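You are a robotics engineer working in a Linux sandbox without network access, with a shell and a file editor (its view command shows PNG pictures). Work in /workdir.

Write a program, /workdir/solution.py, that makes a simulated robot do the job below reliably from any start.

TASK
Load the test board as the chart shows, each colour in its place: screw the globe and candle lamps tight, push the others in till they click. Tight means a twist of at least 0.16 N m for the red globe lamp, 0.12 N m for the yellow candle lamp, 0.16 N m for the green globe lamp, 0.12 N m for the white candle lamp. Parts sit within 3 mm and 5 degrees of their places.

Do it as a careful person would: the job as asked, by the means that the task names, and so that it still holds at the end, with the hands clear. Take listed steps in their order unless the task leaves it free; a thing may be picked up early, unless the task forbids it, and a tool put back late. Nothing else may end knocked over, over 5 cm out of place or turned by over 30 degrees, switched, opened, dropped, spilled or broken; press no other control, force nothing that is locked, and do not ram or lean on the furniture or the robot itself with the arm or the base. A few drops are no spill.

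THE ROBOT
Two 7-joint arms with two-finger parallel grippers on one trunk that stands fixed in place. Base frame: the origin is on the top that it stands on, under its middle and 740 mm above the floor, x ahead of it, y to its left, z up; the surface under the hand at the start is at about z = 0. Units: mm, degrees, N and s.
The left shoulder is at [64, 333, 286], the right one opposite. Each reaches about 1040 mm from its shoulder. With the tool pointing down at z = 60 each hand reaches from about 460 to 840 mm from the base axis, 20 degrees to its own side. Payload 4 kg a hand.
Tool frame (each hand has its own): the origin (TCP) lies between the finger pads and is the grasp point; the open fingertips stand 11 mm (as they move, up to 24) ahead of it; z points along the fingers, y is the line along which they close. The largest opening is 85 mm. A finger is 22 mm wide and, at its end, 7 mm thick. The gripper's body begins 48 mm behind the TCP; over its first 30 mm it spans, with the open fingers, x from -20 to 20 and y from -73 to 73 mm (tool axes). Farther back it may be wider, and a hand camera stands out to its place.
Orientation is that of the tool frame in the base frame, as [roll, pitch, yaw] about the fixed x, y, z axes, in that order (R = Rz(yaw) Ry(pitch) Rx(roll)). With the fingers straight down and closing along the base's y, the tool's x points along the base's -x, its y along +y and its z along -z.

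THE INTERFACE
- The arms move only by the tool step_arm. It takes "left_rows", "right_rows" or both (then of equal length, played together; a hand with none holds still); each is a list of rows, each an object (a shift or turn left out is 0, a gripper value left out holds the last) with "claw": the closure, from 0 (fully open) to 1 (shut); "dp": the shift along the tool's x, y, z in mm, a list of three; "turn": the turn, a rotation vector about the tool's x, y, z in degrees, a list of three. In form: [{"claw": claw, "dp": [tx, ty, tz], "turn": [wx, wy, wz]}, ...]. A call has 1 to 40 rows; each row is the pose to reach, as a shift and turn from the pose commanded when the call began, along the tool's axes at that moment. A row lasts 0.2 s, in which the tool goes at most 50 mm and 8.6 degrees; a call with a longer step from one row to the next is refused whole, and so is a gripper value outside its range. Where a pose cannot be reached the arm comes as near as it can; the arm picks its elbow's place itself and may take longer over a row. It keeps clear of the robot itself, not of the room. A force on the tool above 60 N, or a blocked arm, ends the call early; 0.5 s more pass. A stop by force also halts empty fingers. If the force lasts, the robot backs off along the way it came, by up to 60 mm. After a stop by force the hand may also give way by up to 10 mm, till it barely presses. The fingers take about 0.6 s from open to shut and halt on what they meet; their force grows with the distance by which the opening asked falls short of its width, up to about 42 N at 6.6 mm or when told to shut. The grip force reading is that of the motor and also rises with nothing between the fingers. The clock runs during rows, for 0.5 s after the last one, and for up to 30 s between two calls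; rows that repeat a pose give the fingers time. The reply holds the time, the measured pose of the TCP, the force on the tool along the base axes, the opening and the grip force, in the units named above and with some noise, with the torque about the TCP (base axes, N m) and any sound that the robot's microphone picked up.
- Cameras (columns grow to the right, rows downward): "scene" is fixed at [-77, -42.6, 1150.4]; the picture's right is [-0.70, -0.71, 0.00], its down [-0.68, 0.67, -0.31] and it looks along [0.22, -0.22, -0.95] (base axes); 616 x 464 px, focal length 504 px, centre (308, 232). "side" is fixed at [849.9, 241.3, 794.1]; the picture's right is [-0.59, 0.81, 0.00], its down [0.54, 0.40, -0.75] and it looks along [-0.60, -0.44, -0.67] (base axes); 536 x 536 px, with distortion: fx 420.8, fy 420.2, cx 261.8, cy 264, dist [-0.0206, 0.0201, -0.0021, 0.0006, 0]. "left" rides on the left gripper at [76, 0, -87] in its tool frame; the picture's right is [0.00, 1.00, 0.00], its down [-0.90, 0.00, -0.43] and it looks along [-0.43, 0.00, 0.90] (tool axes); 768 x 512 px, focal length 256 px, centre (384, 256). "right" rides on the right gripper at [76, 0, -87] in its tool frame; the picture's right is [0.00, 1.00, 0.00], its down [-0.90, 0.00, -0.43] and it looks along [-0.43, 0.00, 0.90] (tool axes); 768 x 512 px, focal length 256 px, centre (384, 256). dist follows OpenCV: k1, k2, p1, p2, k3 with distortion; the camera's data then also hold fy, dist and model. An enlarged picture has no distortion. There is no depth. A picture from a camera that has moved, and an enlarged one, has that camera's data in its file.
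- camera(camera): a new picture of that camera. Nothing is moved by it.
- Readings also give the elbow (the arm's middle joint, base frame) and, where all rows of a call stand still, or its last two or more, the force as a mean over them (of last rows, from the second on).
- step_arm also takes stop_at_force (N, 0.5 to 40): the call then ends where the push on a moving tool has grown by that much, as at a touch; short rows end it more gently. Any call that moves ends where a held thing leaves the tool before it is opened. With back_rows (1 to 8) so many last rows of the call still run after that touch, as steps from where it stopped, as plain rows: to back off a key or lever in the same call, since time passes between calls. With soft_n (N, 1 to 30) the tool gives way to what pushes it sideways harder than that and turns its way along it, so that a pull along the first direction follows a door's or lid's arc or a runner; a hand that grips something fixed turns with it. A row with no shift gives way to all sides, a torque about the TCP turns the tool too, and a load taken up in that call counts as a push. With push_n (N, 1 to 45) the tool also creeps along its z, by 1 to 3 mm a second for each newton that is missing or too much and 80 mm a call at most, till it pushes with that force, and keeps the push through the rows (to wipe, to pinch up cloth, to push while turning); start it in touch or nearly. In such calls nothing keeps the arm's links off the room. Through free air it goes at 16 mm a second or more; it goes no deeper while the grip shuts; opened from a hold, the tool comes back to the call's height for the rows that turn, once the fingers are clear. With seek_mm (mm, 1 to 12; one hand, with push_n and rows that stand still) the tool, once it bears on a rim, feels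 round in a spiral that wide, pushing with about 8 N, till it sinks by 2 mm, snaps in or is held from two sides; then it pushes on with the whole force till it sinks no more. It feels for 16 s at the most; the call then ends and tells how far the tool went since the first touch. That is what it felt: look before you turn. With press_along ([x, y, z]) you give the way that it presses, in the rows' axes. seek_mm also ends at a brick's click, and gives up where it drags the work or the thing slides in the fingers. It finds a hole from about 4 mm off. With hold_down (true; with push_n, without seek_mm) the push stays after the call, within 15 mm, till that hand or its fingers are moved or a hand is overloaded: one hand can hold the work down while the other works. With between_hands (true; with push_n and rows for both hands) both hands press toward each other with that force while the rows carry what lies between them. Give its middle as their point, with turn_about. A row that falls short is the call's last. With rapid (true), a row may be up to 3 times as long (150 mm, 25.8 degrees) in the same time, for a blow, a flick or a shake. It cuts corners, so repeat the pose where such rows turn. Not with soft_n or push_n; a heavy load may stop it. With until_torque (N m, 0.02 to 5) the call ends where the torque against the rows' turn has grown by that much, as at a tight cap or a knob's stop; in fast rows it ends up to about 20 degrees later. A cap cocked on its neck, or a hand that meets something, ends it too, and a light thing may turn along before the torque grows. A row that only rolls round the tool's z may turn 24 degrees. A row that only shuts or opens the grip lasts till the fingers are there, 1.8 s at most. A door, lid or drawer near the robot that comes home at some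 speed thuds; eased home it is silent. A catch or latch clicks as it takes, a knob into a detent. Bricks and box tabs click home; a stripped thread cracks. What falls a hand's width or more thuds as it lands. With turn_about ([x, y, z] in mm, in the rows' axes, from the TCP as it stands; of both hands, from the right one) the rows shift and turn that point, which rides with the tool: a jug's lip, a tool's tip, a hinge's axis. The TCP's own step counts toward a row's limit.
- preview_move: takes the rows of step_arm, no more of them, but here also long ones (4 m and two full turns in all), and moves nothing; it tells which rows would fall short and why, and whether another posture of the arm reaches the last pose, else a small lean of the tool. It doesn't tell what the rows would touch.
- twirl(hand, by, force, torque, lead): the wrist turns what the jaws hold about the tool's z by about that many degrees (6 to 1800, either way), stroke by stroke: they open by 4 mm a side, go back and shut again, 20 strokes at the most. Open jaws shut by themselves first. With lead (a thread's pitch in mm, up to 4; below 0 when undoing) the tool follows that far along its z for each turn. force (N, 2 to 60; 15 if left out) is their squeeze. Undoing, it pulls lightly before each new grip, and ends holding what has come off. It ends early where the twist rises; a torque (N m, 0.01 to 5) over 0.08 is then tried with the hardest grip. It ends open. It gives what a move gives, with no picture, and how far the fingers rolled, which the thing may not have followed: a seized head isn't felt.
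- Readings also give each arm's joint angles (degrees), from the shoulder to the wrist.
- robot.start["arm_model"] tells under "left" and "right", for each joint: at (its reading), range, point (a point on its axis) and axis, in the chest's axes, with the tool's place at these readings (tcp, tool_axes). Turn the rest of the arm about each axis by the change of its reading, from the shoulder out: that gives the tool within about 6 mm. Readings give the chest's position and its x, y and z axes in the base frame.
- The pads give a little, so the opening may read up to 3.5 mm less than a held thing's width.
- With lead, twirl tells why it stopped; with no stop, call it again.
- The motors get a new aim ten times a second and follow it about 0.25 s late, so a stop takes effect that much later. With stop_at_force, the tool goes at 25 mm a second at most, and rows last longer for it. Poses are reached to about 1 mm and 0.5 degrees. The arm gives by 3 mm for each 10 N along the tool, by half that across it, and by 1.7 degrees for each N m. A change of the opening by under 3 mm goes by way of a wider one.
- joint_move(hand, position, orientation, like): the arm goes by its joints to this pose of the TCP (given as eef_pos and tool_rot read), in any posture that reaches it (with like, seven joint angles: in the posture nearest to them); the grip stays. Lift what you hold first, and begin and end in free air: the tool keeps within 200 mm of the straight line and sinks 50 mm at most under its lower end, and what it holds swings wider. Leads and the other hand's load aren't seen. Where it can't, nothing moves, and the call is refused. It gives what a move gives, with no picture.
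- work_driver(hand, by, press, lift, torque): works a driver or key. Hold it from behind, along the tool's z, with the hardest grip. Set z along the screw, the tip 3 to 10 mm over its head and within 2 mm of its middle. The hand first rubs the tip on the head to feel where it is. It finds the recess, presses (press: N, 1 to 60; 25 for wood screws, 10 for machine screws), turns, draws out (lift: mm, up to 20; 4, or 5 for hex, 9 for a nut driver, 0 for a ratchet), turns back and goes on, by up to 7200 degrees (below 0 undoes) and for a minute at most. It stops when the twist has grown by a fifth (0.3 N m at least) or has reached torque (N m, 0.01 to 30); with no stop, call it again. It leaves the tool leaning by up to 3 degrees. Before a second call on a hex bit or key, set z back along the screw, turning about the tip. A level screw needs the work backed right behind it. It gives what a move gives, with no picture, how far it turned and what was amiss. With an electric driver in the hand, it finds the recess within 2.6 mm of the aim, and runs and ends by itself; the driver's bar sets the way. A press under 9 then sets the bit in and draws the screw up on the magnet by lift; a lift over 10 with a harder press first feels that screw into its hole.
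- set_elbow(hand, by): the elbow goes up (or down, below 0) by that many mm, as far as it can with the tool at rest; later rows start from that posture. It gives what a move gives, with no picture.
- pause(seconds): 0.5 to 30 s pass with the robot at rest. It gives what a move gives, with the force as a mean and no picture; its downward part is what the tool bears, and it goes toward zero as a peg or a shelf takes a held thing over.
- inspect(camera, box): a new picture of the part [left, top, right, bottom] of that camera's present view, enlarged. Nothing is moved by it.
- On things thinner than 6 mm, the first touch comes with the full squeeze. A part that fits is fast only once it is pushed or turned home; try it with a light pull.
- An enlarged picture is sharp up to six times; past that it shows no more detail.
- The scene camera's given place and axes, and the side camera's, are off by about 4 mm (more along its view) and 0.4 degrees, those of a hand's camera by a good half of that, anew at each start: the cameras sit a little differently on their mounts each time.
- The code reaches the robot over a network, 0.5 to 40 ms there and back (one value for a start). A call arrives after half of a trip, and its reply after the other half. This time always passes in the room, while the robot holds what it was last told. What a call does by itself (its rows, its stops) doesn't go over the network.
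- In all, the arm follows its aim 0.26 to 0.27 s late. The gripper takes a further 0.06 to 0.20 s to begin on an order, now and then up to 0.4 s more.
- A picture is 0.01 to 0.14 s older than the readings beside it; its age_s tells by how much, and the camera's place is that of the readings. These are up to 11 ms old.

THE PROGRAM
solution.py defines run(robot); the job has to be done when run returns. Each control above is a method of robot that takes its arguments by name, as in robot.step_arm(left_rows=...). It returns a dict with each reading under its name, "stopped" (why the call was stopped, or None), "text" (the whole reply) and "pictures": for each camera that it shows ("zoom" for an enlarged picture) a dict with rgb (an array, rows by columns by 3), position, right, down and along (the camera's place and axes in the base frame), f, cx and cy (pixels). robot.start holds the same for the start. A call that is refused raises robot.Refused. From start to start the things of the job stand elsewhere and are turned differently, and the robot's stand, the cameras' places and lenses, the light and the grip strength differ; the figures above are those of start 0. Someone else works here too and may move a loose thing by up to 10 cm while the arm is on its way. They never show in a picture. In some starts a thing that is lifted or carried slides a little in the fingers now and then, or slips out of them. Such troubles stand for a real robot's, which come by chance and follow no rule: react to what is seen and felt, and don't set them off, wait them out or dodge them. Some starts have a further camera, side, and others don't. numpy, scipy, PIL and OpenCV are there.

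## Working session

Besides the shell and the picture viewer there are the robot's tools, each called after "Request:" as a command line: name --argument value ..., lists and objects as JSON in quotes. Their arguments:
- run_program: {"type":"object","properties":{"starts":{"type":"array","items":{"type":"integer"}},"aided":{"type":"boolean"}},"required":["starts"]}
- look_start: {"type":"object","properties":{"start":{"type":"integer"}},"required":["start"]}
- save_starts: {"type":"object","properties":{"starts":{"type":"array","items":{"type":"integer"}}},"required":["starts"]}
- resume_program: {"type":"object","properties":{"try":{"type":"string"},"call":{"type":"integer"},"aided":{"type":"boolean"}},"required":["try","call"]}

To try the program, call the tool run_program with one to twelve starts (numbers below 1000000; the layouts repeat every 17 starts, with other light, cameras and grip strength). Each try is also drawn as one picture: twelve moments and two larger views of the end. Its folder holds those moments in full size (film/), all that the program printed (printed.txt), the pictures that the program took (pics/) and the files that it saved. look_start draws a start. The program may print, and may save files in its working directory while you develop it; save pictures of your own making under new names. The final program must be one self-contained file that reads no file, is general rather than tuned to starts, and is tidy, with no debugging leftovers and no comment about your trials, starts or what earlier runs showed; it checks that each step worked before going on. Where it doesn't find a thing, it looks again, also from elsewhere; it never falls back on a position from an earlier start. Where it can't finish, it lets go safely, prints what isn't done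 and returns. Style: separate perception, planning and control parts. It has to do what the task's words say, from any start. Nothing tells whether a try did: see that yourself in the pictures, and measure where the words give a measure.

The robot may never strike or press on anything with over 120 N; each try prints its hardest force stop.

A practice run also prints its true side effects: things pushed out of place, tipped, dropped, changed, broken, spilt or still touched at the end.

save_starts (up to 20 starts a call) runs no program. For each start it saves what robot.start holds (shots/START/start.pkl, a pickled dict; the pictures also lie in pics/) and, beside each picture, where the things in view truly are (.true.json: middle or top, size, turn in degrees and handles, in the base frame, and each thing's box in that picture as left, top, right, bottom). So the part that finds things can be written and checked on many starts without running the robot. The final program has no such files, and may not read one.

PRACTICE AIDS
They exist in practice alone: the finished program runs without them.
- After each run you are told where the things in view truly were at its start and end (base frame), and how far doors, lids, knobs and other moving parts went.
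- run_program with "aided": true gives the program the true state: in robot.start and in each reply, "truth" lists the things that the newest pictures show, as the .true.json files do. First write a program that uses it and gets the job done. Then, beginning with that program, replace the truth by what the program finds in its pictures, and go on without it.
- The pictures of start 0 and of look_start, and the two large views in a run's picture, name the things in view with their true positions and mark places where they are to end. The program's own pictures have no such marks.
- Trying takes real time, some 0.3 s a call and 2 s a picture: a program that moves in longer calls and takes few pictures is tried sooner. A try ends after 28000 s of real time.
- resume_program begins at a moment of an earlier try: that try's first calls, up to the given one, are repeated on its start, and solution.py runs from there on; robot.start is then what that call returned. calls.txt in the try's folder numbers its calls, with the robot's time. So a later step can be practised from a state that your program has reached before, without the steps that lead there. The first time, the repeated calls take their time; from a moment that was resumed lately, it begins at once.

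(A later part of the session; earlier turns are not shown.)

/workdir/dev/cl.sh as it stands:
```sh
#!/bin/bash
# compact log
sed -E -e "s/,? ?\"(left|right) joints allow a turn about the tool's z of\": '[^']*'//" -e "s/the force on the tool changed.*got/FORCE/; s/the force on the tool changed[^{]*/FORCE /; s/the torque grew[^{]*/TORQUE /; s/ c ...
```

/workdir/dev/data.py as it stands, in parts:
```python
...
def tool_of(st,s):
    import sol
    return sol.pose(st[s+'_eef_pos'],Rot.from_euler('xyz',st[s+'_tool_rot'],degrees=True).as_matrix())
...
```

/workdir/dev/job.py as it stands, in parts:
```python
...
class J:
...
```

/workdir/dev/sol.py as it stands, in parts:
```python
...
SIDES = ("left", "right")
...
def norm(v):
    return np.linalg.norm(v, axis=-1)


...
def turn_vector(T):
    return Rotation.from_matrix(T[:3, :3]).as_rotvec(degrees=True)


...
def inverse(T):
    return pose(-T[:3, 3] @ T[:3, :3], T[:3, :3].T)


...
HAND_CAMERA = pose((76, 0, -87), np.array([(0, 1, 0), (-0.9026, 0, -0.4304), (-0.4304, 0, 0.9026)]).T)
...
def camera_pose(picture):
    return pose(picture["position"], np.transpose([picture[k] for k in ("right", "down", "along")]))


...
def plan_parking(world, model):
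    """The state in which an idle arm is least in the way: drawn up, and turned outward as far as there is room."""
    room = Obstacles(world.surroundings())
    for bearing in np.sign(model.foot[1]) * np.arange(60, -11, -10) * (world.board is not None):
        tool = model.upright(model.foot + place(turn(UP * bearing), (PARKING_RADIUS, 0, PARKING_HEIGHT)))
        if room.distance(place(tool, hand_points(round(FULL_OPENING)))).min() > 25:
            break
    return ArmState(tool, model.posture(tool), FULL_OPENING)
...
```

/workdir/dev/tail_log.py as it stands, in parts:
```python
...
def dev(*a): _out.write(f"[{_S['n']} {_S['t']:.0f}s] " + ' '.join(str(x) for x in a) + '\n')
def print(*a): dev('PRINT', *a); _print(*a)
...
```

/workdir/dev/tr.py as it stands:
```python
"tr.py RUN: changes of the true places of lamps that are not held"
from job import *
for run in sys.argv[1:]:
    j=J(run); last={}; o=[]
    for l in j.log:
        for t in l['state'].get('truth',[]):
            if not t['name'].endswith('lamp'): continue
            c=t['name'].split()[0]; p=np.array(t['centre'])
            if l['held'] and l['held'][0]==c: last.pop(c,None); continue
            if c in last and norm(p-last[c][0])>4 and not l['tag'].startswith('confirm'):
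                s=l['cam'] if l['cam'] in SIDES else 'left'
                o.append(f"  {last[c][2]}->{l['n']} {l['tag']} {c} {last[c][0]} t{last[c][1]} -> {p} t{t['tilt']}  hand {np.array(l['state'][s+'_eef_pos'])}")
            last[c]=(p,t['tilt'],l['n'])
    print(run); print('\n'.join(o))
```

```bash
cd /workdir && cat > dev/ctx.sh <<'E'
#!/bin/bash
# ctx.sh RUN before after [pattern]: context of the setbacks
/workdir/dev/cl.sh /workdir/runs/$1/dev.txt | grep -v "PREVIEW\|set_elbow" | grep -B${2:-6} -A${3:-2} "${4:-Setback}" | sed -E "s/'press_along': array\([^)]*\),? ?//; s/hand out of reach, approached as far as the arm can/OOR/; s/'stop_at_force'/saf/; s/'the (left|right) tool went sinc?e?'/went/" | cut -c1-${5:-190}
E
chmod +x dev/ctx.sh; dev/ctx.sh 016_start37 42 16 "did not click"; grep -c PREVIEW runs/016_*/dev.txt | tr '\n' ' '
```

```text
[551 984s] stands_there orange True tip [249.2 109.9 28. ] tilt 0.0 yaw 90.0 ERR(0) [ 0.2 -0.1 -0.5] tilt 0 dyaw 1.0
[553 989s] >> examine:purple
[553 989s] plan_transfer left socket lean 24 w 16.4 open 38.4 at [ 4.2 -1.1 50.7] cost 0.9
[554 989s] plan_transfer left socket lean 24 w 16.4 open 38.4 at [ 4.2 -1.1 50.7] cost 0.9
[554 989s] >> pick:purple
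[556 1023s] l 15 {} p [195.2, 425.1, 102.0] w 39.3 F [0.2, 0.5, -0.9] Tz -0.06 
[557 1023s] measure_lamp purple 1 q 0.66 tip [194.6 420.3 0.3] tilt 0.0 yaw 60.1 ERR(0) [-0.4 -0.7 0.3] tilt 0 dyaw 42.1
[559 1027s] l 13 {saf: (4.0)} p [198.4, 421.9, 50.7] w 39.3 F [0.7, 0.4, -0.3] Tz 0.0 
[560 1027s] measure_lamp purple 2 q 0.63 tip [194.6 420.2 0.3] tilt 0.0 yaw 60.0 ERR(0) [-0.4 -0.8 0.3] tilt 0 dyaw 42.0
[562 1029s] l 1 {} p [197.5, 423.1, 50.8] w 16.5 F [1.0, 0.7, 1.0] Tz 0.0 
[563 1031s] l 5 {saf: np.int64(12)} p [198.9, 424.0, 71.1] w 16.5 F [-0.1, -0.1, 0.1] Tz -0.03 
[564 1031s] measure_held purple q 0.58 d [-0.4 0. -0.2] [-0. -0.1 0.1] tip [195.9 420.8 21. ] tilt 0.2 yaw 60.0 ERR(0) [-0.2 -0.1 1. ] tilt 0 dyaw 42.0
[564 1031s] >> carry
[566 1038s] >> plug_in
[567 1038s] measure_held purple q 0.58 d [-0. 0. -0.] [-0. -0. 0.1] tip [248. 169.2 66.6] tilt 0.4 yaw -90.3 ERR(0) [-0.1 1. 0.6] tilt 1 dyaw 41.7
[572 1043s] l 11 {saf: (4.0)} p [246.5, 165.8, 91.1] w 16.5 F [0.6, 0.3, 1.3] Tz 0.01 row 5: FORCE 
[572 1043s] enter 13.0 off [-1.5 -0.1]
[573 1060s] l 4 {'push_n': (14.0), 'seek_mm': np.int64(3)} p [243.7, 164.9, 90.8] w 16.5 F [0.0, -2.6, 8.4] Tz -0.02 {went: '[-3.0, -0.8, 0.0]'}
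[575 1061s] measure_held purple q 0.54 d [-0.1 -0. -0.1] [ 0. -0. 0.1] tip [244.5 173.5 55.4] tilt 0.4 yaw -90.2 ERR(0) [-0.3 0.6 0.4] tilt 0 dyaw 41.8
[580 1066s] l 10 {saf: (4.0)} p [247.8, 166.4, 91.0] w 16.5 F [0.4, 0.0, 1.7] Tz -0.05 row 4: FORCE 
[580 1066s] enter 13.0 off [-0.1 0.9]
[581 1084s] l 4 {'push_n': (14.0), 'seek_mm': np.int64(3)} p [244.4, 164.9, 90.8] w 16.5 F [-0.2, -2.8, 8.1] Tz 0.01 {went: '[-3.3, -1.4, 0.0]'}
[583 1084s] measure_held purple q 0.56 d [-0.1 0. 0.1] [-0. -0.1 0.1] tip [244.5 172.6 56.3] tilt 0.0 yaw -90.2 ERR(0) [0.5 0.6 0.3] tilt 0 dyaw 41.8
[587 1089s] l 11 {saf: (4.0)} p [247.6, 165.3, 91.0] w 16.5 F [0.3, -0.8, 0.5] Tz 0.04 row 4: FORCE 
[587 1089s] enter 12.9 off [-0.4 -0.3]
[588 1106s] l 4 {'push_n': (14.0), 'seek_mm': np.int64(5)} p [244.5, 160.7, 91.0] w 16.5 F [2.7, -1.3, 8.4] Tz -0.02 {went: '[-3.1, -4.7, 0.1]'}
[590 1107s] measure_held purple q 0.63 d [-0.1 -0.1 -0.1] [ 0. -0.1 0. ] tip [243.6 166.5 55.8] tilt 0.2 yaw -90.2 ERR(0) [0.5 0.5 0.8] tilt 0 dyaw 40.8
[595 1113s] l 10 {saf: (4.0)} p [248.4, 165.5, 91.0] w 16.5 F [-0.9, 0.4, 1.4] Tz -0.01 row 4: FORCE 
[595 1113s] enter 13.0 off [-0.3 -0.1]
[596 1130s] l 4 {'push_n': (14.0), 'seek_mm': np.int64(3)} p [247.6, 169.0, 90.9] w 16.5 F [-1.5, -0.3, 8.7] Tz 0.02 {went: '[-0.7, 3.5, -0.2]'}
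[598 1131s] measure_held purple q 0.58 d [ 0. 0.1 -0. ] [-0.1 -0. 0.1] tip [248.9 174.1 55. ] tilt 0.0 yaw -81.5 ERR(0) [-0. 1.1 1. ] tilt 0 dyaw 41.5
[602 1136s] l 10 {saf: (4.0)} p [247.8, 165.5, 90.9] w 16.5 F [0.5, 0.1, 1.0] Tz -0.01 row 4: FORCE 
[602 1136s] enter 12.9 off [ 0.4 -0.7]
[603 1153s] l 4 {'push_n': (14.0), 'seek_mm': np.int64(3)} p [247.6, 169.3, 90.7] w 16.5 F [-3.3, -2.6, 10.3] Tz 0.02 {went: '[-0.2, 3.7, -0.1]'}
[605 1154s] measure_held purple q 0.58 d [ 0. 0.1 -0. ] [-0.1 -0. 0.1] tip [250.6 173.9 55.6] tilt 0.3 yaw -99.1 ERR(0) [-0.3 1.1 0.6] tilt 1 dyaw 40.9
[610 1160s] l 11 {saf: (4.0)} p [248.6, 165.5, 90.7] w 16.5 F [1.1, 0.3, 1.1] Tz 0.0 row 5: FORCE 
[610 1160s] enter 12.7 off [-0.4 -0.3]
[611 1178s] l 4 {'push_n': (14.0), 'seek_mm': np.int64(3)} p [249.4, 163.9, 90.3] w 16.5 F [-2.2, 4.1, 7.0] Tz -0.02 {went: '[0.8, -1.7, -0.1]'}
[613 1178s] measure_held purple q 0.60 d [ 0. -0. 0.] [ 0. -0. -0.] tip [251.4 165.4 55. ] tilt 0.2 yaw -72.1 ERR(0) [0.3 0.5 0. ] tilt 1 dyaw 40.9
[618 1185s] l 10 {saf: (4.0)} p [247.3, 166.6, 91.1] w 16.5 F [0.0, 0.1, 1.0] Tz 0.01 row 4: FORCE 
[618 1185s] enter 13.1 off [0.8 0.1]
[619 1202s] l 4 {'push_n': (14.0), 'seek_mm': np.int64(3)} p [246.6, 170.3, 90.8] w 16.5 F [-3.3, -1.4, 9.3] Tz -0.04 {went: '[-0.6, 3.8, 0.0]'}
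[620 1203s] PRINT Setback: the purple capsule lamp did not click in.
[620 1203s] >> recover
[621 1204s] >> set_down
[621 1204s] >> carry
[624 1206s] measure_held purple q 0.56 d [-0. -0.1 -0. ] [-0. -0. 0.1] tip [151. -74.4 38.4] tilt 0.5 yaw -150.1 ERR(0) [ 0.8 -0.4 0.4] tilt 1 dyaw 40.9
[629 1213s] l 11 {saf: (2.5)} p [145.8, -76.2, 50.7] w 16.5 F [0.5, -0.3, 0.5] Tz -0.01 row 9: FORCE 
[630 1214s] l 1 {} p [145.8, -76.2, 50.6] w 28.1 F [0.3, -0.1, 0.0] Tz 0.0 
[639 1224s] >> examine:black
[639 1224s] plan_transfer left socket lean 12 w 27 open 49 at [ 0. -2.1 87.8] cost 1.0
[640 1224s] plan_transfer left socket lean 12 w 27 open 49 at [ 0. -2.1 87.8] cost 1.0
[640 1224s] >> pick:black
[642 1258s] l 28 {} p [428.5, 204.0, 139.8] w 49.2 F [-0.8, 0.7, 0.1] Tz -0.03 
[643 1258s] measure_lamp black 1 q 0.79 tip [426. 208.4 0.3] tilt 0.0 yaw 13.9 ERR(0) [ 0. 0.4 -0.2] tilt 0 dyaw -0.1
[645 1262s] l 14 {saf: (4.0)} p [425.2, 208.9, 89.6] w 49.2 F [-0.9, -0.1, 0.3] Tz 0.0 
[646 1262s] measure_lamp black 2 q 0.79 tip [426.1 208.4 0.4] tilt 0.0 yaw 14.0 ERR(0) [ 0.1 0.4 -0.1] tilt 0 dyaw -0.0
[650 1265s] l 1 {} p [426.9, 205.7, 88.4] w 26.4 F [-0.7, 0.4, -0.2] Tz -0.03 
[651 1267s] l 6 {saf: np.int64(12)} p [426.2, 206.4, 108.5] w 26.4 F [-0.5, -0.1, -0.2] Tz 0.0 
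runs/016_start34/dev.txt:15 runs/016_start35/dev.txt:12 runs/016_start37/dev.txt:64 runs/016_start38/dev.txt:116 runs/016_start40/dev.txt:19 runs/016_start43/dev.txt:19 runs/016_start44/dev.txt:239 runs/016_start45/dev.txt:270 runs/016_start46/dev.txt:7 runs/016_start48/dev.txt:20 runs/016_start49/dev.txt:34 runs/016_start50/dev.txt:97 
```

```bash
cd /workdir && dev/ctx.sh 016_start37 6 3 "was refused"; echo ======; dev/ctx.sh 016_start35 7 3; echo ======; dev/ctx.sh 016_start38 5 4; echo =====;  dev/ctx.sh 016_start44 5 5
```

```text
[761 1424s] r 1 {} p [249.1, 170.1, 80.8] w 28.3 F [-0.5, 0.4, 0.0] Tz 0.03 
[761 1424s] >> confirm:purple
[763 1425s] stands_there purple True tip [249.1 169.9 28. ] tilt 0.0 yaw -90.0 ERR(0) [ 0.1 -0.1 -0. ] tilt 0 dyaw 0.0
[763 1425s] >> check_board
[766 1427s] r 2 {} p [240.0, 167.1, 239.6] w 85.2 F [-0.2, -0.1, -1.5] Tz 0.03 
[770 1434s] REFUSED joint_move it found no way there; nothing moved
[770 1434s] PRINT Setback: a call was refused (it found no way there; nothing moved).
[770 1434s] >> recover
[770 1434s] PRINT All lamps are in their sockets.
[770 1434s] END
======
[517 817s] measure_lamp pink 4 q 0.54 tip [ 181.7 -578.1 7.9] tilt 89.4 yaw 125.3 ERR(0) [-0.6 0. 0.2] tilt 90 dyaw 5.3
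[518 819s] r 8 {saf: (4.0)} p [144.9, -602.2, 28.3] w 38.3 F [0.3, 0.0, 0.1] Tz -0.03 
[519 819s] measure_lamp pink 5 q 0.57 tip [ 181.6 -577.9 7.6] tilt 89.0 yaw 127.4 ERR(0) [-0.6 0.1 0.1] tilt 90 dyaw 7.4
[523 823s] r 1 {} p [145.2, -601.0, 30.2] w 16.3 F [0.1, -0.4, 0.7] Tz -0.01 
[524 825s] r 6 {saf: np.int64(12)} p [144.2, -601.4, 50.5] w 16.3 F [0.1, 0.0, -0.4] Tz 0.01 
[525 825s] measure_held pink q 0.67 d [-0.6 0. -0.3] [-0.2 -0.2 -0.1] tip [ 181. -578.3 28.2] tilt 88.8 yaw 127.9 ERR(0) [-0.3 -0.2 -0.2] tilt 90 dyaw 7.9
[525 825s] >> carry
[525 825s] PRINT Setback: no clear way was found.
[525 825s] >> recover
[526 829s] >> set_down
[526 829s] >> carry
======
[101 140s] r 9 {} p [186.6, -544.2, 458.9] w 84.7 F [0.3, 0.2, 1.1] Tz 0.01 {'head pan, tilt': '[-13.4, 63.6]'}
[199 140s] plan_transfer left [163.1 253.2 22.9] lean 63 w 34.5 open 56.5 at [-17. -4.7 54.4] cost 7.7
[199 140s] >> pick:white
[201 240s] l 30 {} p [410.4, -210.4, 270.7] w 56.4 F [0.3, 0.6, 0.1] Tz 0.0 {'head pan, tilt': '[-13.4, 63.6]'}
[202 243s] l 14 {} p [147.7, -443.3, 248.4] w 56.4 F [0.1, -0.6, 1.0] Tz -0.01 {'left hand out of reach, ': 'row 10 (row 10: the arm would meet the other arm; short by 13.0 mm and 0.0 degree
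[202 243s] PRINT Setback: the arm fell short of a pose.
[202 243s] >> recover
[203 244s] l 2 {} p [150.4, -443.5, 284.5] w 56.4 F [0.3, 0.5, 0.4] Tz -0.02 {'head pan, tilt': '[-13.4, 63.6]'}
[204 251s] joint_move {'head pan, tilt': '[-13.4, 63.6]'}
[204 251s] swing_to left [294.8 415.8 460.4]
--
[284 380s] r 4 {} p [326.2, -276.3, 160.2] w 46.9 F [-0.2, 0.3, 0.1] Tz 0.0 {'head pan, tilt': '[-13.4, 63.6]'}
[285 380s] stands_there white True tip [ 325. -276. 28.] tilt 0.0 yaw 90.0 ERR(0) [ 0. -0. 0.2] tilt 0 dyaw 42.0
[285 380s] >> examine:red
[287 382s] r 3 {} p [315.4, -374.5, 161.0] w 84.7 F [0.1, -0.4, 0.1] Tz 0.01 {'head pan, tilt': '[-13.4, 63.6]'}
[289 382s] measure_lamp red 1 q 0.03 tip [ 402.4 -296.9 -0.2] tilt 0.0 yaw 117.4 ERR(0) [-37.6 -45.9 23.8] tilt 78 dyaw 22.4
[289 382s] PRINT Setback: the red globe lamp could not be measured.
[289 382s] >> recover
[289 382s] >> find_again:red
[291 385s] r 7 {} p [536.2, -247.8, 338.4] w 84.7 F [0.3, 0.4, 0.3] Tz 0.02 {'head pan, tilt': '[-13.4, 63.6]'}
[295 389s] r 7 {} p [560.3, -35.7, 336.9] w 84.7 F [-0.2, -0.1, 0.6] Tz -0.01 {'head pan, tilt': '[-13.4, 63.6]'}
=====
[384 309s] >> confirm:green
[386 310s] stands_there green True tip [324.9 8. 28. ] tilt 0.0 yaw 90.0 ERR(0) [-0.1 -0. -0. ] tilt 0 dyaw -64.0
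[394 320s] >> examine:red
[396 322s] l 7 {} p [164.4, 615.9, 160.8] w 85.3 F [-0.1, -0.2, 0.3] Tz 0.01 
[398 322s] measure_lamp red 1 q 0.10 tip [154.7 547.1 2. ] tilt 0.0 yaw 48.8 ERR(0) [-5.3 36.1 26. ] tilt 78 dyaw -0.2
[398 322s] PRINT Setback: the red globe lamp could not be measured.
[398 322s] >> recover
[398 322s] >> find_again:red
[400 324s] l 4 {} p [163.5, 616.6, 340.6] w 85.3 F [1.2, -0.1, -0.5] Tz 0.02 
[403 326s] l 8 {} p [363.2, 585.0, 337.6] w 85.3 F [-1.0, 0.7, -0.2] Tz 0.02 
[406 330s] l 15 {} p [495.0, 405.6, 341.6] w 85.3 F [0.0, -0.1, -0.3] Tz -0.03 
```

```bash
cd /workdir && dev/ctx.sh 016_start45 7 4; echo ======; dev/ctx.sh 016_start48 8 3; echo ======; dev/ctx.sh 016_start50 3 3 Setback 260| head -36; echo =====;  dev/ctx.sh 016_start40 3 2; cd dev; python tr.py 016_start{38,44,45,48,34}
```

```text
[289 185s] r 10 {} p [240.6, 167.9, 165.5] w 84.9 F [-0.1, 0.0, 0.2] Tz 0.0 
[291 185s] measure_lamp white 1 q 0.53 tip [179.1 1.8 -0.8] tilt 0.0 yaw 24.1 ERR(0) [-0.9 -1.2 -0.6] tilt 0 dyaw 42.1
[351 185s] plan_transfer left socket lean 0 w 34.5 open 56.5 at [-0. 0. 60.3] cost 0.2
[354 197s] plan_transfer left socket lean 0 w 34.5 open 56.5 at [-0. 0. 60.3] cost 0.2
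[354 197s] >> pick:white
[356 203s] l 28 {} p [178.2, 0.8, 131.0] w 56.4 F [-0.6, 0.0, -0.8] Tz -0.02 
[357 203s] measure_lamp white 2 q 0.16 tip [179.6 2.4 -0.1] tilt 0.0 yaw 24.1 ERR(0) [-0.4 -0.6 0.2] tilt 0 dyaw 42.1
[357 203s] PRINT Setback: the white candle lamp could not be measured.
[357 203s] >> recover
[358 205s] >> find_again:white
[360 206s] l 5 {} p [209.9, -83.5, 339.7] w 85.4 F [-0.2, -0.3, 0.3] Tz 0.02 
[363 208s] l 7 {} p [58.6, -108.3, 339.8] w 85.4 F [-0.1, -0.6, -0.3] Tz 0.0 
--
[698 734s] l 13 {} p [289.3, -293.3, 157.3] w 85.5 F [0.5, -0.5, 0.4] Tz -0.02 
[700 734s] measure_lamp teal 1 q 0.67 tip [ 199.8 -399. -0.2] tilt 0.0 yaw 3.2 ERR(0) [-0.2 0. -0.7] tilt 0 dyaw 0.2
[702 736s] plan_transfer left socket lean 12 w 32.4 open 54.4 at [ 0. 2. 42.3] cost 1.3
[702 736s] >> pick:teal
[704 739s] l 6 {} p [199.0, -399.4, 141.2] w 54.4 F [-0.2, 0.5, 0.7] Tz 0.01 
[705 739s] measure_lamp teal 2 q 0.64 tip [ 200.2 -399. -0.3] tilt 0.0 yaw 3.2 ERR(0) [ 0.2 0. -0.8] tilt 0 dyaw 0.2
[707 746s] l 25 {saf: (4.0)} p [200.2, -396.2, 51.3] w 54.4 F [0.2, 1.0, 1.0] Tz 0.0 row 25: FORCE 
[707 746s] PRINT Setback: the hand met something on its way to the teal tube lamp.
[707 746s] >> recover
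[708 747s] >> examine:teal
[710 749s] l 3 {} p [287.9, -295.1, 160.1] w 85.3 F [0.4, 0.8, 0.4] Tz 0.0 
[712 749s] measure_lamp teal 1 q 0.65 tip [ 199.6 -399.4 -0.4] tilt 0.0 yaw 2.8 ERR(0) [-0.4 -0.4 -0.9] tilt 0 dyaw -0.2
[713 749s] plan_transfer left socket lean 12 w 32.4 open 54.4 at [ 0. 2. 42.3] cost 1.5
[713 749s] >> pick:teal
[715 751s] l 6 {} p [200.5, -397.4, 139.5] w 54.6 F [0.0, -1.0, 1.0] Tz 0.02 
[716 751s] measure_lamp teal 2 q 0.68 tip [ 200.4 -399.2 0.6] tilt 0.0 yaw 3.0 ERR(0) [ 0.4 -0.2 0.1] tilt 0 dyaw -0.0
[718 758s] l 25 {saf: (4.0)} p [201.6, -396.7, 51.7] w 54.6 F [-0.8, 0.3, 1.0] Tz 0.02 row 25: FORCE 
[718 758s] PRINT Setback: the hand met something on its way to the teal tube lamp.
[718 758s] >> recover
[719 760s] >> examine:teal
[721 762s] l 3 {} p [287.5, -296.3, 161.4] w 85.2 F [0.0, -0.3, 0.6] Tz 0.01 
[723 762s] measure_lamp teal 1 q 0.64 tip [ 200. -399.2 -0.2] tilt 0.0 yaw 2.8 ERR(0) [ 0. -0.2 -0.7] tilt 0 dyaw -0.2
======
[393 601s] plan_transfer left [450. 649.9 0. ] lean 76 w 12.4 open 34.4 at [-15.9 0. 78.9] cost 6.4
[393 601s] >> pick:black
[395 634s] l 10 {} p [364.9, 655.7, 79.1] w 34.4 F [-0.3, 0.3, -0.8] Tz 0.0 
[396 634s] measure_lamp black 4 q 0.35 tip [357.5 575.7 21.3] tilt 94.6 yaw -151.1 ERR(0) [10.5 1.6 9.2] tilt 93 dyaw 23.9
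[398 639s] l 13 {saf: (4.0)} p [351.4, 654.2, 32.9] w 34.4 F [0.4, 0.0, -0.1] Tz 0.02 
[399 639s] measure_lamp black 5 q 0.33 tip [354.7 575. 18.8] tilt 93.0 yaw -160.4 ERR(0) [9.3 1.3 8.1] tilt 93 dyaw 14.6
[403 643s] l 1 {} p [346.7, 655.5, 33.0] w 23.0 F [-7.1, -0.4, 13.6] Tz 0.01 
[404 645s] l 1 {} p [347.1, 656.0, 37.4] w 34.5 F [0.7, -0.1, 0.2] Tz 0.01 
[404 645s] PRINT Setback: the fingers did not close on the black tube lamp as they should.
[404 645s] >> recover
[405 647s] >> find_again:black
[407 650s] l 9 {} p [432.3, 640.0, 341.3] w 85.4 F [-0.1, -0.5, 0.2] Tz -0.03 
--
[475 746s] measure_held blue q 0.65 d [ 0.2 -0. -0.2] [-0.1 -0.1 0. ] tip [248.7 182. 65.4] tilt 0.3 yaw 90.2 ERR(0) [-0.2 0.1 -0.1] tilt 0 dyaw -0.8
[480 753s] l 11 {saf: (4.0)} p [250.1, 178.6, 84.5] w 48.3 F [-0.5, -0.3, -0.2] Tz -0.04 row 8: FORCE 
[480 753s] enter 6.6 off [1.4 0.1]
[481 756s] l 4 {'push_n': (14.0), 'seek_mm': np.int64(3)} p [248.6, 178.9, 78.0] w 48.3 F [-1.0, -0.9, 0.6] Tz -0.01 row 4: it sank and bears again, or is held from two sides {went: '[-0.5, 
[482 756s] l 1 {} p [248.5, 178.9, 77.9] w 60.7 F [-0.5, -0.6, 0.4] Tz -0.04 
[482 756s] >> confirm:blue
[484 758s] stands_there blue True tip [249.2 179.8 28. ] tilt 0.0 yaw 90.0 ERR(0) [ 0.2 -0.2 -0.5] tilt 0 dyaw -1.0
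[485 762s] REFUSED joint_move it found no way there; nothing moved
[485 762s] PRINT Setback: a call was refused (it found no way there; nothing moved).
[485 762s] >> recover
[486 764s] REFUSED joint_move it found no way there; nothing moved
[486 764s] PRINT Setback: a call was refused (it found no way there; nothing moved).
[486 764s] >> recover
[487 777s] swing_to left [185.1 546.7 460.1]
[487 777s] >> examine:black
======
[476 727s] >> pick:purple
[481 745s] r 27 {} p [148.5, 290.3, 389.8] w 30.7 F [0.9, -0.3, -0.9] Tz 0.02 
[482 748s] r 19 {} p [146.7, 364.9, 318.6] w 30.7 F [0.0, -0.7, 0.1] Tz -0.01 {'right hand out of reach,': 'row 14 (row 14: the arm would meet the other arm; short by 10.0 mm and 0.0 degrees)'}
[482 748s] PRINT Setback: the arm fell short of a pose.
[482 748s] >> recover
[484 757s] swing_to right [ 184.6 -546.3 459.5]
[484 757s] >> examine:purple
--
[498 770s] plan_transfer right socket lean 36 w 16.4 open 38.4 at [-4.4 -4.4 54.6] cost 6.3
[498 770s] >> pick:purple
[505 784s] r 15 {} p [152.9, 366.4, 156.8] w 38.5 F [-0.2, -0.7, -0.2] Tz -0.03 {'right hand out of reach,': "row 14 (row 14: the arm would meet the robot's body; short by 26.0 mm and 0.0 degrees)"}
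[505 784s] PRINT Setback: the arm fell short of a pose.
[505 784s] >> recover
[507 787s] r 9 {} p [152.6, 365.5, 279.4] w 38.5 F [1.3, -0.2, -0.2] Tz 0.0 {'right hand out of reach,': 'row 7 (row 7: the arm would meet the other arm; short by 18.0 mm and 0.0 degrees)'}
[508 794s] swing_to right [ 184.6 -547.1 460.7]
--
[522 806s] plan_transfer right socket lean 36 w 16.4 open 38.4 at [-4.4 -4.4 54.6] cost 6.2
[522 806s] >> pick:purple
[529 820s] r 15 {} p [152.6, 365.7, 159.7] w 38.6 F [0.4, 0.1, -0.2] Tz 0.01 {'right hand out of reach,': "row 14 (row 14: the arm would meet the robot's body; short by 29.0 mm and 1.0 degrees)"}
[529 820s] PRINT Setback: the arm fell short of a pose.
[529 820s] >> recover
[531 823s] r 9 {} p [151.6, 364.2, 279.1] w 38.6 F [1.1, 0.4, 0.7] Tz 0.02 {'right hand out of reach,': 'row 7 (row 7: the arm would meet the other arm; short by 11.0 mm and 0.0 degrees)'}
[531 823s] REFUSED joint_move it found no way there; nothing moved
--
[548 844s] plan_transfer right socket lean 36 w 16.4 open 38.4 at [-4.4 -4.4 54.6] cost 6.4
[548 844s] >> pick:purple
[555 857s] r 15 {} p [152.5, 367.4, 161.5] w 39.1 F [-0.7, 0.2, -0.4] Tz -0.02 {'right hand out of reach,': "row 14 (row 14: the arm would meet the robot's body; short by 31.0 mm and 0.0 degrees)"}
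[555 857s] PRINT Setback: the arm fell short of a pose.
[555 857s] >> recover
[556 859s] r 8 {} p [151.8, 369.1, 275.3] w 39.1 F [0.4, 0.1, 0.1] Tz 0.02 {'right hand out of reach,': 'row 6 (row 6: the arm would meet the other arm; short by 6.0 mm and 0.0 degrees)'}
[557 866s] swing_to right [ 184.4 -546.1 459.9]
--
[572 878s] plan_transfer right socket lean 36 w 16.4 open 38.4 at [-4.4 -4.4 54.6] cost 7.0
[572 878s] >> pick:purple
[579 892s] r 15 {} p [152.2, 368.6, 162.8] w 38.4 F [-0.9, -0.5, 0.0] Tz 0.0 {'right hand out of reach,': "row 14 (row 14: the arm would meet the robot's body; short by 32.0 mm and 0.0 degrees)"}
[579 892s] PRINT Setback: the arm fell short of a pose.
=====
[496 761s] r 6 {} p [212.0, -65.5, 158.8] w 85.3 F [-0.1, 0.6, 0.5] Tz -0.01 
[498 761s] measure_lamp black 1 q 0.72 tip [83.6 22.6 0. ] tilt 0.0 yaw -49.9 ERR(0) [-0.4 -1.4 -0.5] tilt 0 dyaw 0.1
[498 761s] plan_transfer None
[498 761s] PRINT Setback: no way was found to move the black tube lamp.
[498 761s] >> recover
[501 768s] >> examine:orange
016_start38
  62->65 examine:white red [ 402. -296.   44.] t0 -> [ 440. -251.   20.] t78  hand [ 439.1 -551.3  161.3]
016_start44

016_start45

016_start48
  399->408 find_again:black black [341. 624.   8.] t93 -> [337. 623.   8.] t93  hand [432.3 640.  341.3]
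016_start34
```

```bash
cd /workdir && dev/cl.sh runs/016_start48/dev.txt | grep -v "PREVIEW\|set_elbow" | grep -B14 "393 601s. plan_tr" | cut -c1-170; dev/cl.sh runs/016_start44/dev.txt | grep plan_transfer | head -8 | cut -c1-150; cat dev/v1.py; cd dev; python - <<'E'
from job import *
for run,n in (('016_start48',484),('016_start37',766)):
    j=J(run); l=[l for l in j.log if l['n']<=n+2][-1]; st=l['state']
    for s in SIDES: print(run,l['n'],s,st[s+'_eef_pos'],st[s+'_joint angles'],plan_parking(j.w,j.M[s]).joints)
E
grep -A6 "^\[484 758" ../runs/016_start48/dev.txt | cut -c1-200; grep -n "joint_move" ../runs/016_start48/calls.txt | head -3 | cut -c1-300
```

```text
[375 584s] twist_further 0.19
[376 585s] twist_further 0.17
[377 586s] twist_further 0.12
[378 588s] twist_further 0.20
[379 589s] twist_further 0.26
[380 590s] l 1 {} p [324.0, 192.3, 88.6] w 46.1 F [0.2, -0.7, 0.4] Tz 0.0 
[380 590s] >> confirm:yellow
[382 592s] stands_there yellow True tip [325.2 191.9 28. ] tilt 0.0 yaw 90.0 ERR(0) [ 0.2 -0.1 0.2] tilt 0 dyaw 62.0
[382 592s] >> examine:black
[384 595s] l 4 {} p [366.4, 328.2, 159.6] w 84.9 F [-0.2, 0.4, -0.3] Tz -0.02 
[388 598s] l 12 {} p [595.2, 640.0, 159.3] w 84.9 F [1.5, 0.0, -0.3] Tz -0.01 
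[391 601s] l 6 {} p [557.7, 514.8, 158.1] w 84.9 F [0.5, -0.2, -0.3] Tz -0.02 
[392 601s] find black 0.40 tip [360. 576.2 23.4] tilt 95.5 yaw -146.9 ERR(0) [12. 1.9 10.5] tilt 93 dyaw 28.1
[392 601s] measure_lamp black 3 q 0.37 tip [360.1 576.2 23.5] tilt 95.6 yaw -146.8 ERR(0) [12. 2. 10.6] tilt 93 dyaw 28.2
[393 601s] plan_transfer left [450. 649.9 0. ] lean 76 w 12.4 open 34.4 at [-15.9 0. 78.9] cost 6.4
[134 90s] plan_transfer right socket lean 0 w 48.5 open 70.5 at [ 0. -0. 70.7] cost 0.3
[263 103s] plan_transfer right [150. 550. 0.] lean 45 w 48.5 open 70.5 at [-2.5 -4.4 68.6] cost 7.5
[299 173s] plan_transfer right socket lean 24 w 48.5 open 70.5 at [ 2.5 -1.5 70. ] cost 2.1
[417 343s] plan_transfer right socket lean 36 w 48.5 open 70.5 at [-12.9 1.1 72.8] cost 3.9
[431 356s] plan_transfer right [234.3 610. 11. ] lean 36 w 48.5 open 70.5 at [-12.9 1.1 72.8] cost 4.6
[462 462s] plan_transfer left socket lean 24 w 48.5 open 70.5 at [-10.3 3.1 75.3] cost 4.4
[556 609s] plan_transfer left socket lean 0 w 34.5 open 56.5 at [-0. 0. 60.3] cost 0.3
[618 699s] plan_transfer left socket lean 0 w 34.5 open 56.5 at [ 0. 0. 60.3] cost 0.3
"v1.py RUN colour n... : crops with the believed pose and labels"
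from job import *
j=J(sys.argv[1]); c=sys.argv[2]; L=j.L[c]; ims=[]
ns=[l['n'] for l in j.log if l['key']=='zoom' and int(sys.argv[3])<=l['n']<=int(sys.argv[4])]
for n in ns:
    v=j.view(n); j.at(n); T=L.pose if L.pose is not None else flat_pose(*j.truth(n,c)['centre'][:2])
    a=crop_on(v,L,T,len(sys.argv)>5,300,pad=25); rgb=v.rgb; v.labels; v.rgb=PAL[v.labels]; b=crop_on(v,L,T,True,300,pad=25); ims.append(np.vstack([a,b]))
    print(n,v.cam,v.eye,end='; ')
cv2.imwrite('/workdir/v/a.png',np.hstack(ims[:6])[:,:,::-1])
016_start48 484 left [250.0, 180.2, 161.0] [-3.4, 62.2, -106.6, 128.4, -126.3, -95.6, 157.7] [-27.8  -9.6  25.1  86.3   4.2 102.5  -6.4]
016_start48 484 right [186.5, -550.2, 457.9] [-12.5, -11.3, 36.2, 86.6, 6.8, 102.1, -10.2] [-27.8  -9.6  25.1  86.2   4.2 102.5  -6.4]
016_start37 767 left [186.6, 543.8, 457.9] [-33.0, -9.4, 20.3, 86.7, 3.7, 102.0, -6.3] [-27.8  -9.6  25.1  86.2   4.2 102.5  -6.4]
016_start37 767 right [240.0, 167.1, 239.6] [53.1, 36.4, -31.2, 73.1, -161.5, -75.4, -133.9] [-27.8  -9.6  25.1  86.2   4.2 102.5  -6.5]
[484 758s]    stands_there blue True tip [249.2 179.8  28. ] tilt 0.0 yaw 90.0 ERR(0) [ 0.2 -0.2 -0.5] tilt 0 dyaw -1.0 cpu 0.3
[485 762s] REFUSED joint_move it found no way there; nothing moved
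[485 762s] PRINT Setback: a call was refused (it found no way there; nothing moved).
[485 762s] >> recover
[486 764s] REFUSED joint_move it found no way there; nothing moved
[486 764s] PRINT Setback: a call was refused (it found no way there; nothing moved).
[486 764s] >> recover
487:487 776.6 s joint_move
```

```bash
cd /workdir/dev && python v1.py 016_start48 black 383 400; cp ../v/a.png ../v/b.png; python v1.py 016_start45 white 288 358; python - <<'E'
import cv2,numpy as np
a=cv2.imread('/workdir/v/a.png'); b=cv2.imread('/workdir/v/b.png'); print(a.shape,b.shape)
im=np.hstack([b,a]); cv2.imwrite('/workdir/v/a.png',cv2.resize(im,None,fx=.75,fy=.75,interpolation=cv2.INTER_AREA))
E
grep "find black" ../runs/016_start48/dev.txt | cut -c1-150
```

```text
386 left [442.  329.2 247.3]; 389 left [595.1 715.6 247. ]; 392 left [605.2 572.6 246.5]; 396 left [363.5 757.  135.1]; 399 left [351.3 754.7  90.4]; 291 right [289.2 106.5 252. ]; 357 left [236.7  50.  215.6]; (600, 600, 3) (600, 1500, 3)
[63 73s]    find black 0.63 tip [346.5 571.5  17.2] tilt 90.8 yaw 2.2 ERR(0) [ 2.7 -2.1  8.5] tilt 93 dyaw -2.8 cpu 6.7
[392 601s]    find black 0.40 tip [360.  576.2  23.4] tilt 95.5 yaw -146.9 ERR(0) [12.   1.9 10.5] tilt 93 dyaw 28.1 cpu 4.9
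[414 655s]    find black 1.04 tip [345.8 573.3  11.2] tilt 92.0 yaw -170.3 ERR(0) [0.3 0.1 1.4] tilt 93 dyaw -0.3 cpu 2.4
[424 668s]    find black 0.88 tip [345.3 573.2  10.8] tilt 92.8 yaw -170.1 ERR(0) [-0.4 -0.1  0.4] tilt 93 dyaw -0.1 cpu 3.1
```

View /workdir/v/a.png

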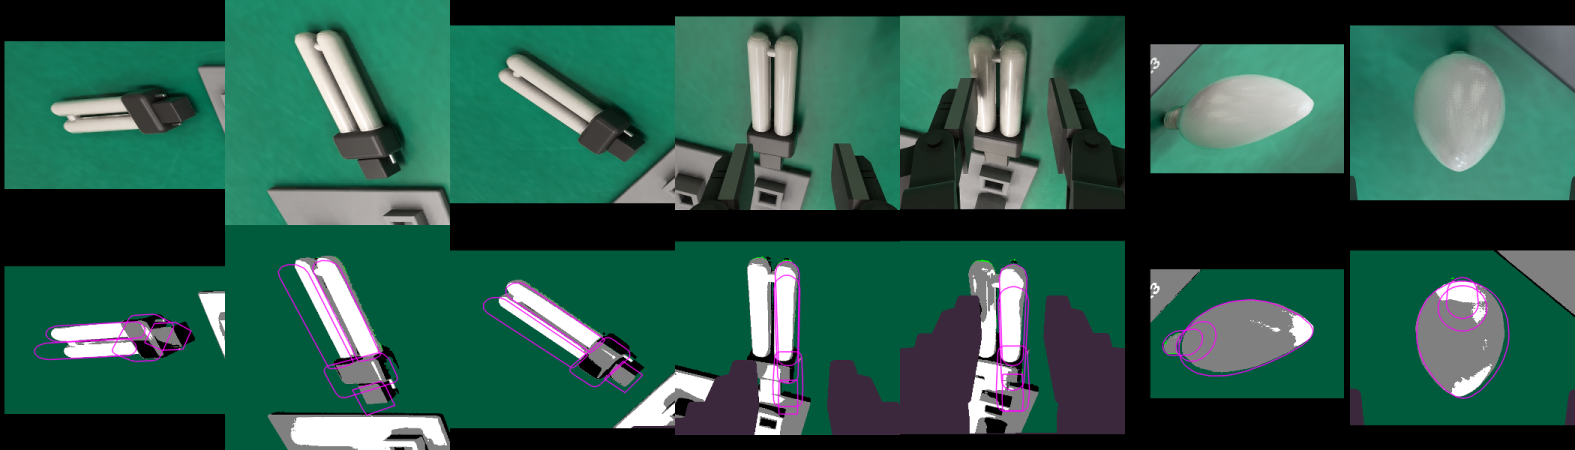

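```bash
cd /workdir/dev && cat > q7.py <<'E'
from job import *
np.set_printoptions(precision=2)
for run in sys.argv[1:]:
    j=J(run); R={s:[] for s in SIDES}
    for l in j.log:
        if l['cam']=='scene': continue
        M=inverse(tool_of(l['state'],l['cam']))@camera_pose(l['pic']); R[l['cam']].append(np.r_[M[:3,3]-HAND_CAMERA[:3,3],turn_vector(inverse(HAND_CAMERA)@M),l['n'],l['pic'].get('age_s',0)])
    for s in SIDES:
        a=np.array(R[s]); m=np.median(a[:,:6],0); d=norm(a[:,:3]-m[:3]); e=norm(a[:,3:6]-m[3:]); k=np.argsort(-d)[:4]
        print(run,s,'median',m,'p50/p90',np.percentile(d,[50,90]),np.percentile(e,[50,90]),'worst',[(int(a[i,6]),round(float(d[i]),1),round(float(e[i]),2)) for i in k])
l=j.by[357] if 357 in j.by else j.log[-1]; print(l['pic'].keys(), l['state']['left_eef_pos'])
E
python q7.py 016_start43 016_start48 016_start45; grep "calibrate" ../runs/016_start45/dev.txt | cut -c1-250; grep -A3 "measure_lamp white" ../runs/016_start45/dev.txt | grep measure_lamp | cut -c1-150
```

```text
016_start43 left median [-0.49 -0.11  0.36  0.    0.   -0.02] p50/p90 [0.53 0.77] [0.08 0.12] worst [(546, 0.9, 0.11), (538, 0.9, 0.05), (526, 0.9, 0.05), (163, 0.9, 0.21)]
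016_start43 right median [-0.48 -0.14  0.7  -0.02  0.02 -0.01] p50/p90 [0.66 0.95] [0.07 0.13] worst [(444, 1.3, 0.06), (68, 1.2, 0.06), (435, 1.2, 0.13), (58, 1.2, 0.14)]
016_start48 left median [-0.02 -0.14  0.4   0.09 -0.02  0.11] p50/p90 [0.47 0.77] [0.12 0.21] worst [(484, 1.0, 0.28), (439, 0.9, 0.15), (457, 0.9, 0.17), (519, 0.9, 0.21)]
016_start48 right median [-0.09 -0.3   0.73  0.08 -0.05  0.09] p50/p90 [0.59 1.01] [0.13 0.21] worst [(4, 1.4, 0.21), (92, 1.3, 0.16), (178, 1.1, 0.25), (45, 1.1, 0.16)]
016_start45 left median [-0.46  0.14  0.53 -0.03  0.01  0.06] p50/p90 [0.66 0.88] [0.11 0.17] worst [(833, 1.2, 0.13), (444, 1.1, 0.15), (653, 1.1, 0.14), (723, 1.0, 0.09)]
016_start45 right median [-0.65  0.47  0.93 -0.02 -0.02  0.07] p50/p90 [0.7  1.57] [0.1  0.15] worst [(270, 1.8, 0.21), (277, 1.8, 0.15), (280, 1.6, 0.09), (273, 1.6, 0.13)]
dict_keys(['position', 'right', 'down', 'along', 'f', 'cx', 'cy', 'age_s']) [178.2, 0.8, 131.0]
[66 73s]    calibrate [286.8 100. ] -0.01 left[-1.5 -1.4  2. ][-0.  -0.1 -0.1] right[ 1.5 -1.1 -0.9][-0.2  0.3 -0.1] scene[-0.1  0.4  1.5][-0.1 -0.   0.2] cpu 4.1
[291 185s]    measure_lamp white 1 q 0.53 tip [179.1   1.8  -0.8] tilt 0.0 yaw 24.1 ERR(0) [-0.9 -1.2 -0.6] tilt 0 dyaw 42.1 cpu 0.2
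[357 203s]    measure_lamp white 2 q 0.16 tip [179.6   2.4  -0.1] tilt 0.0 yaw 24.1 ERR(0) [-0.4 -0.6  0.2] tilt 0 dyaw 42.1 cpu 0.3
[581 544s]    measure_lamp white 1 q 0.57 tip [180.    3.   -0.2] tilt 0.0 yaw 67.7 ERR(0) [-0.  -0.   0.1] tilt 0 dyaw 85.7 cpu 0.2
[585 548s]    measure_lamp white 2 q 0.48 tip [179.1   2.7  -1.1] tilt 0.0 yaw 67.7 ERR(0) [-0.9 -0.3 -0.9] tilt 0 dyaw 85.7 cpu 0.2
[588 553s]    measure_lamp white 3 q 0.40 tip [178.9   2.6  -1.4] tilt 0.0 yaw 67.7 ERR(0) [-1.1 -0.4 -1.1] tilt 0 dyaw 85.7 cpu 0.3
```

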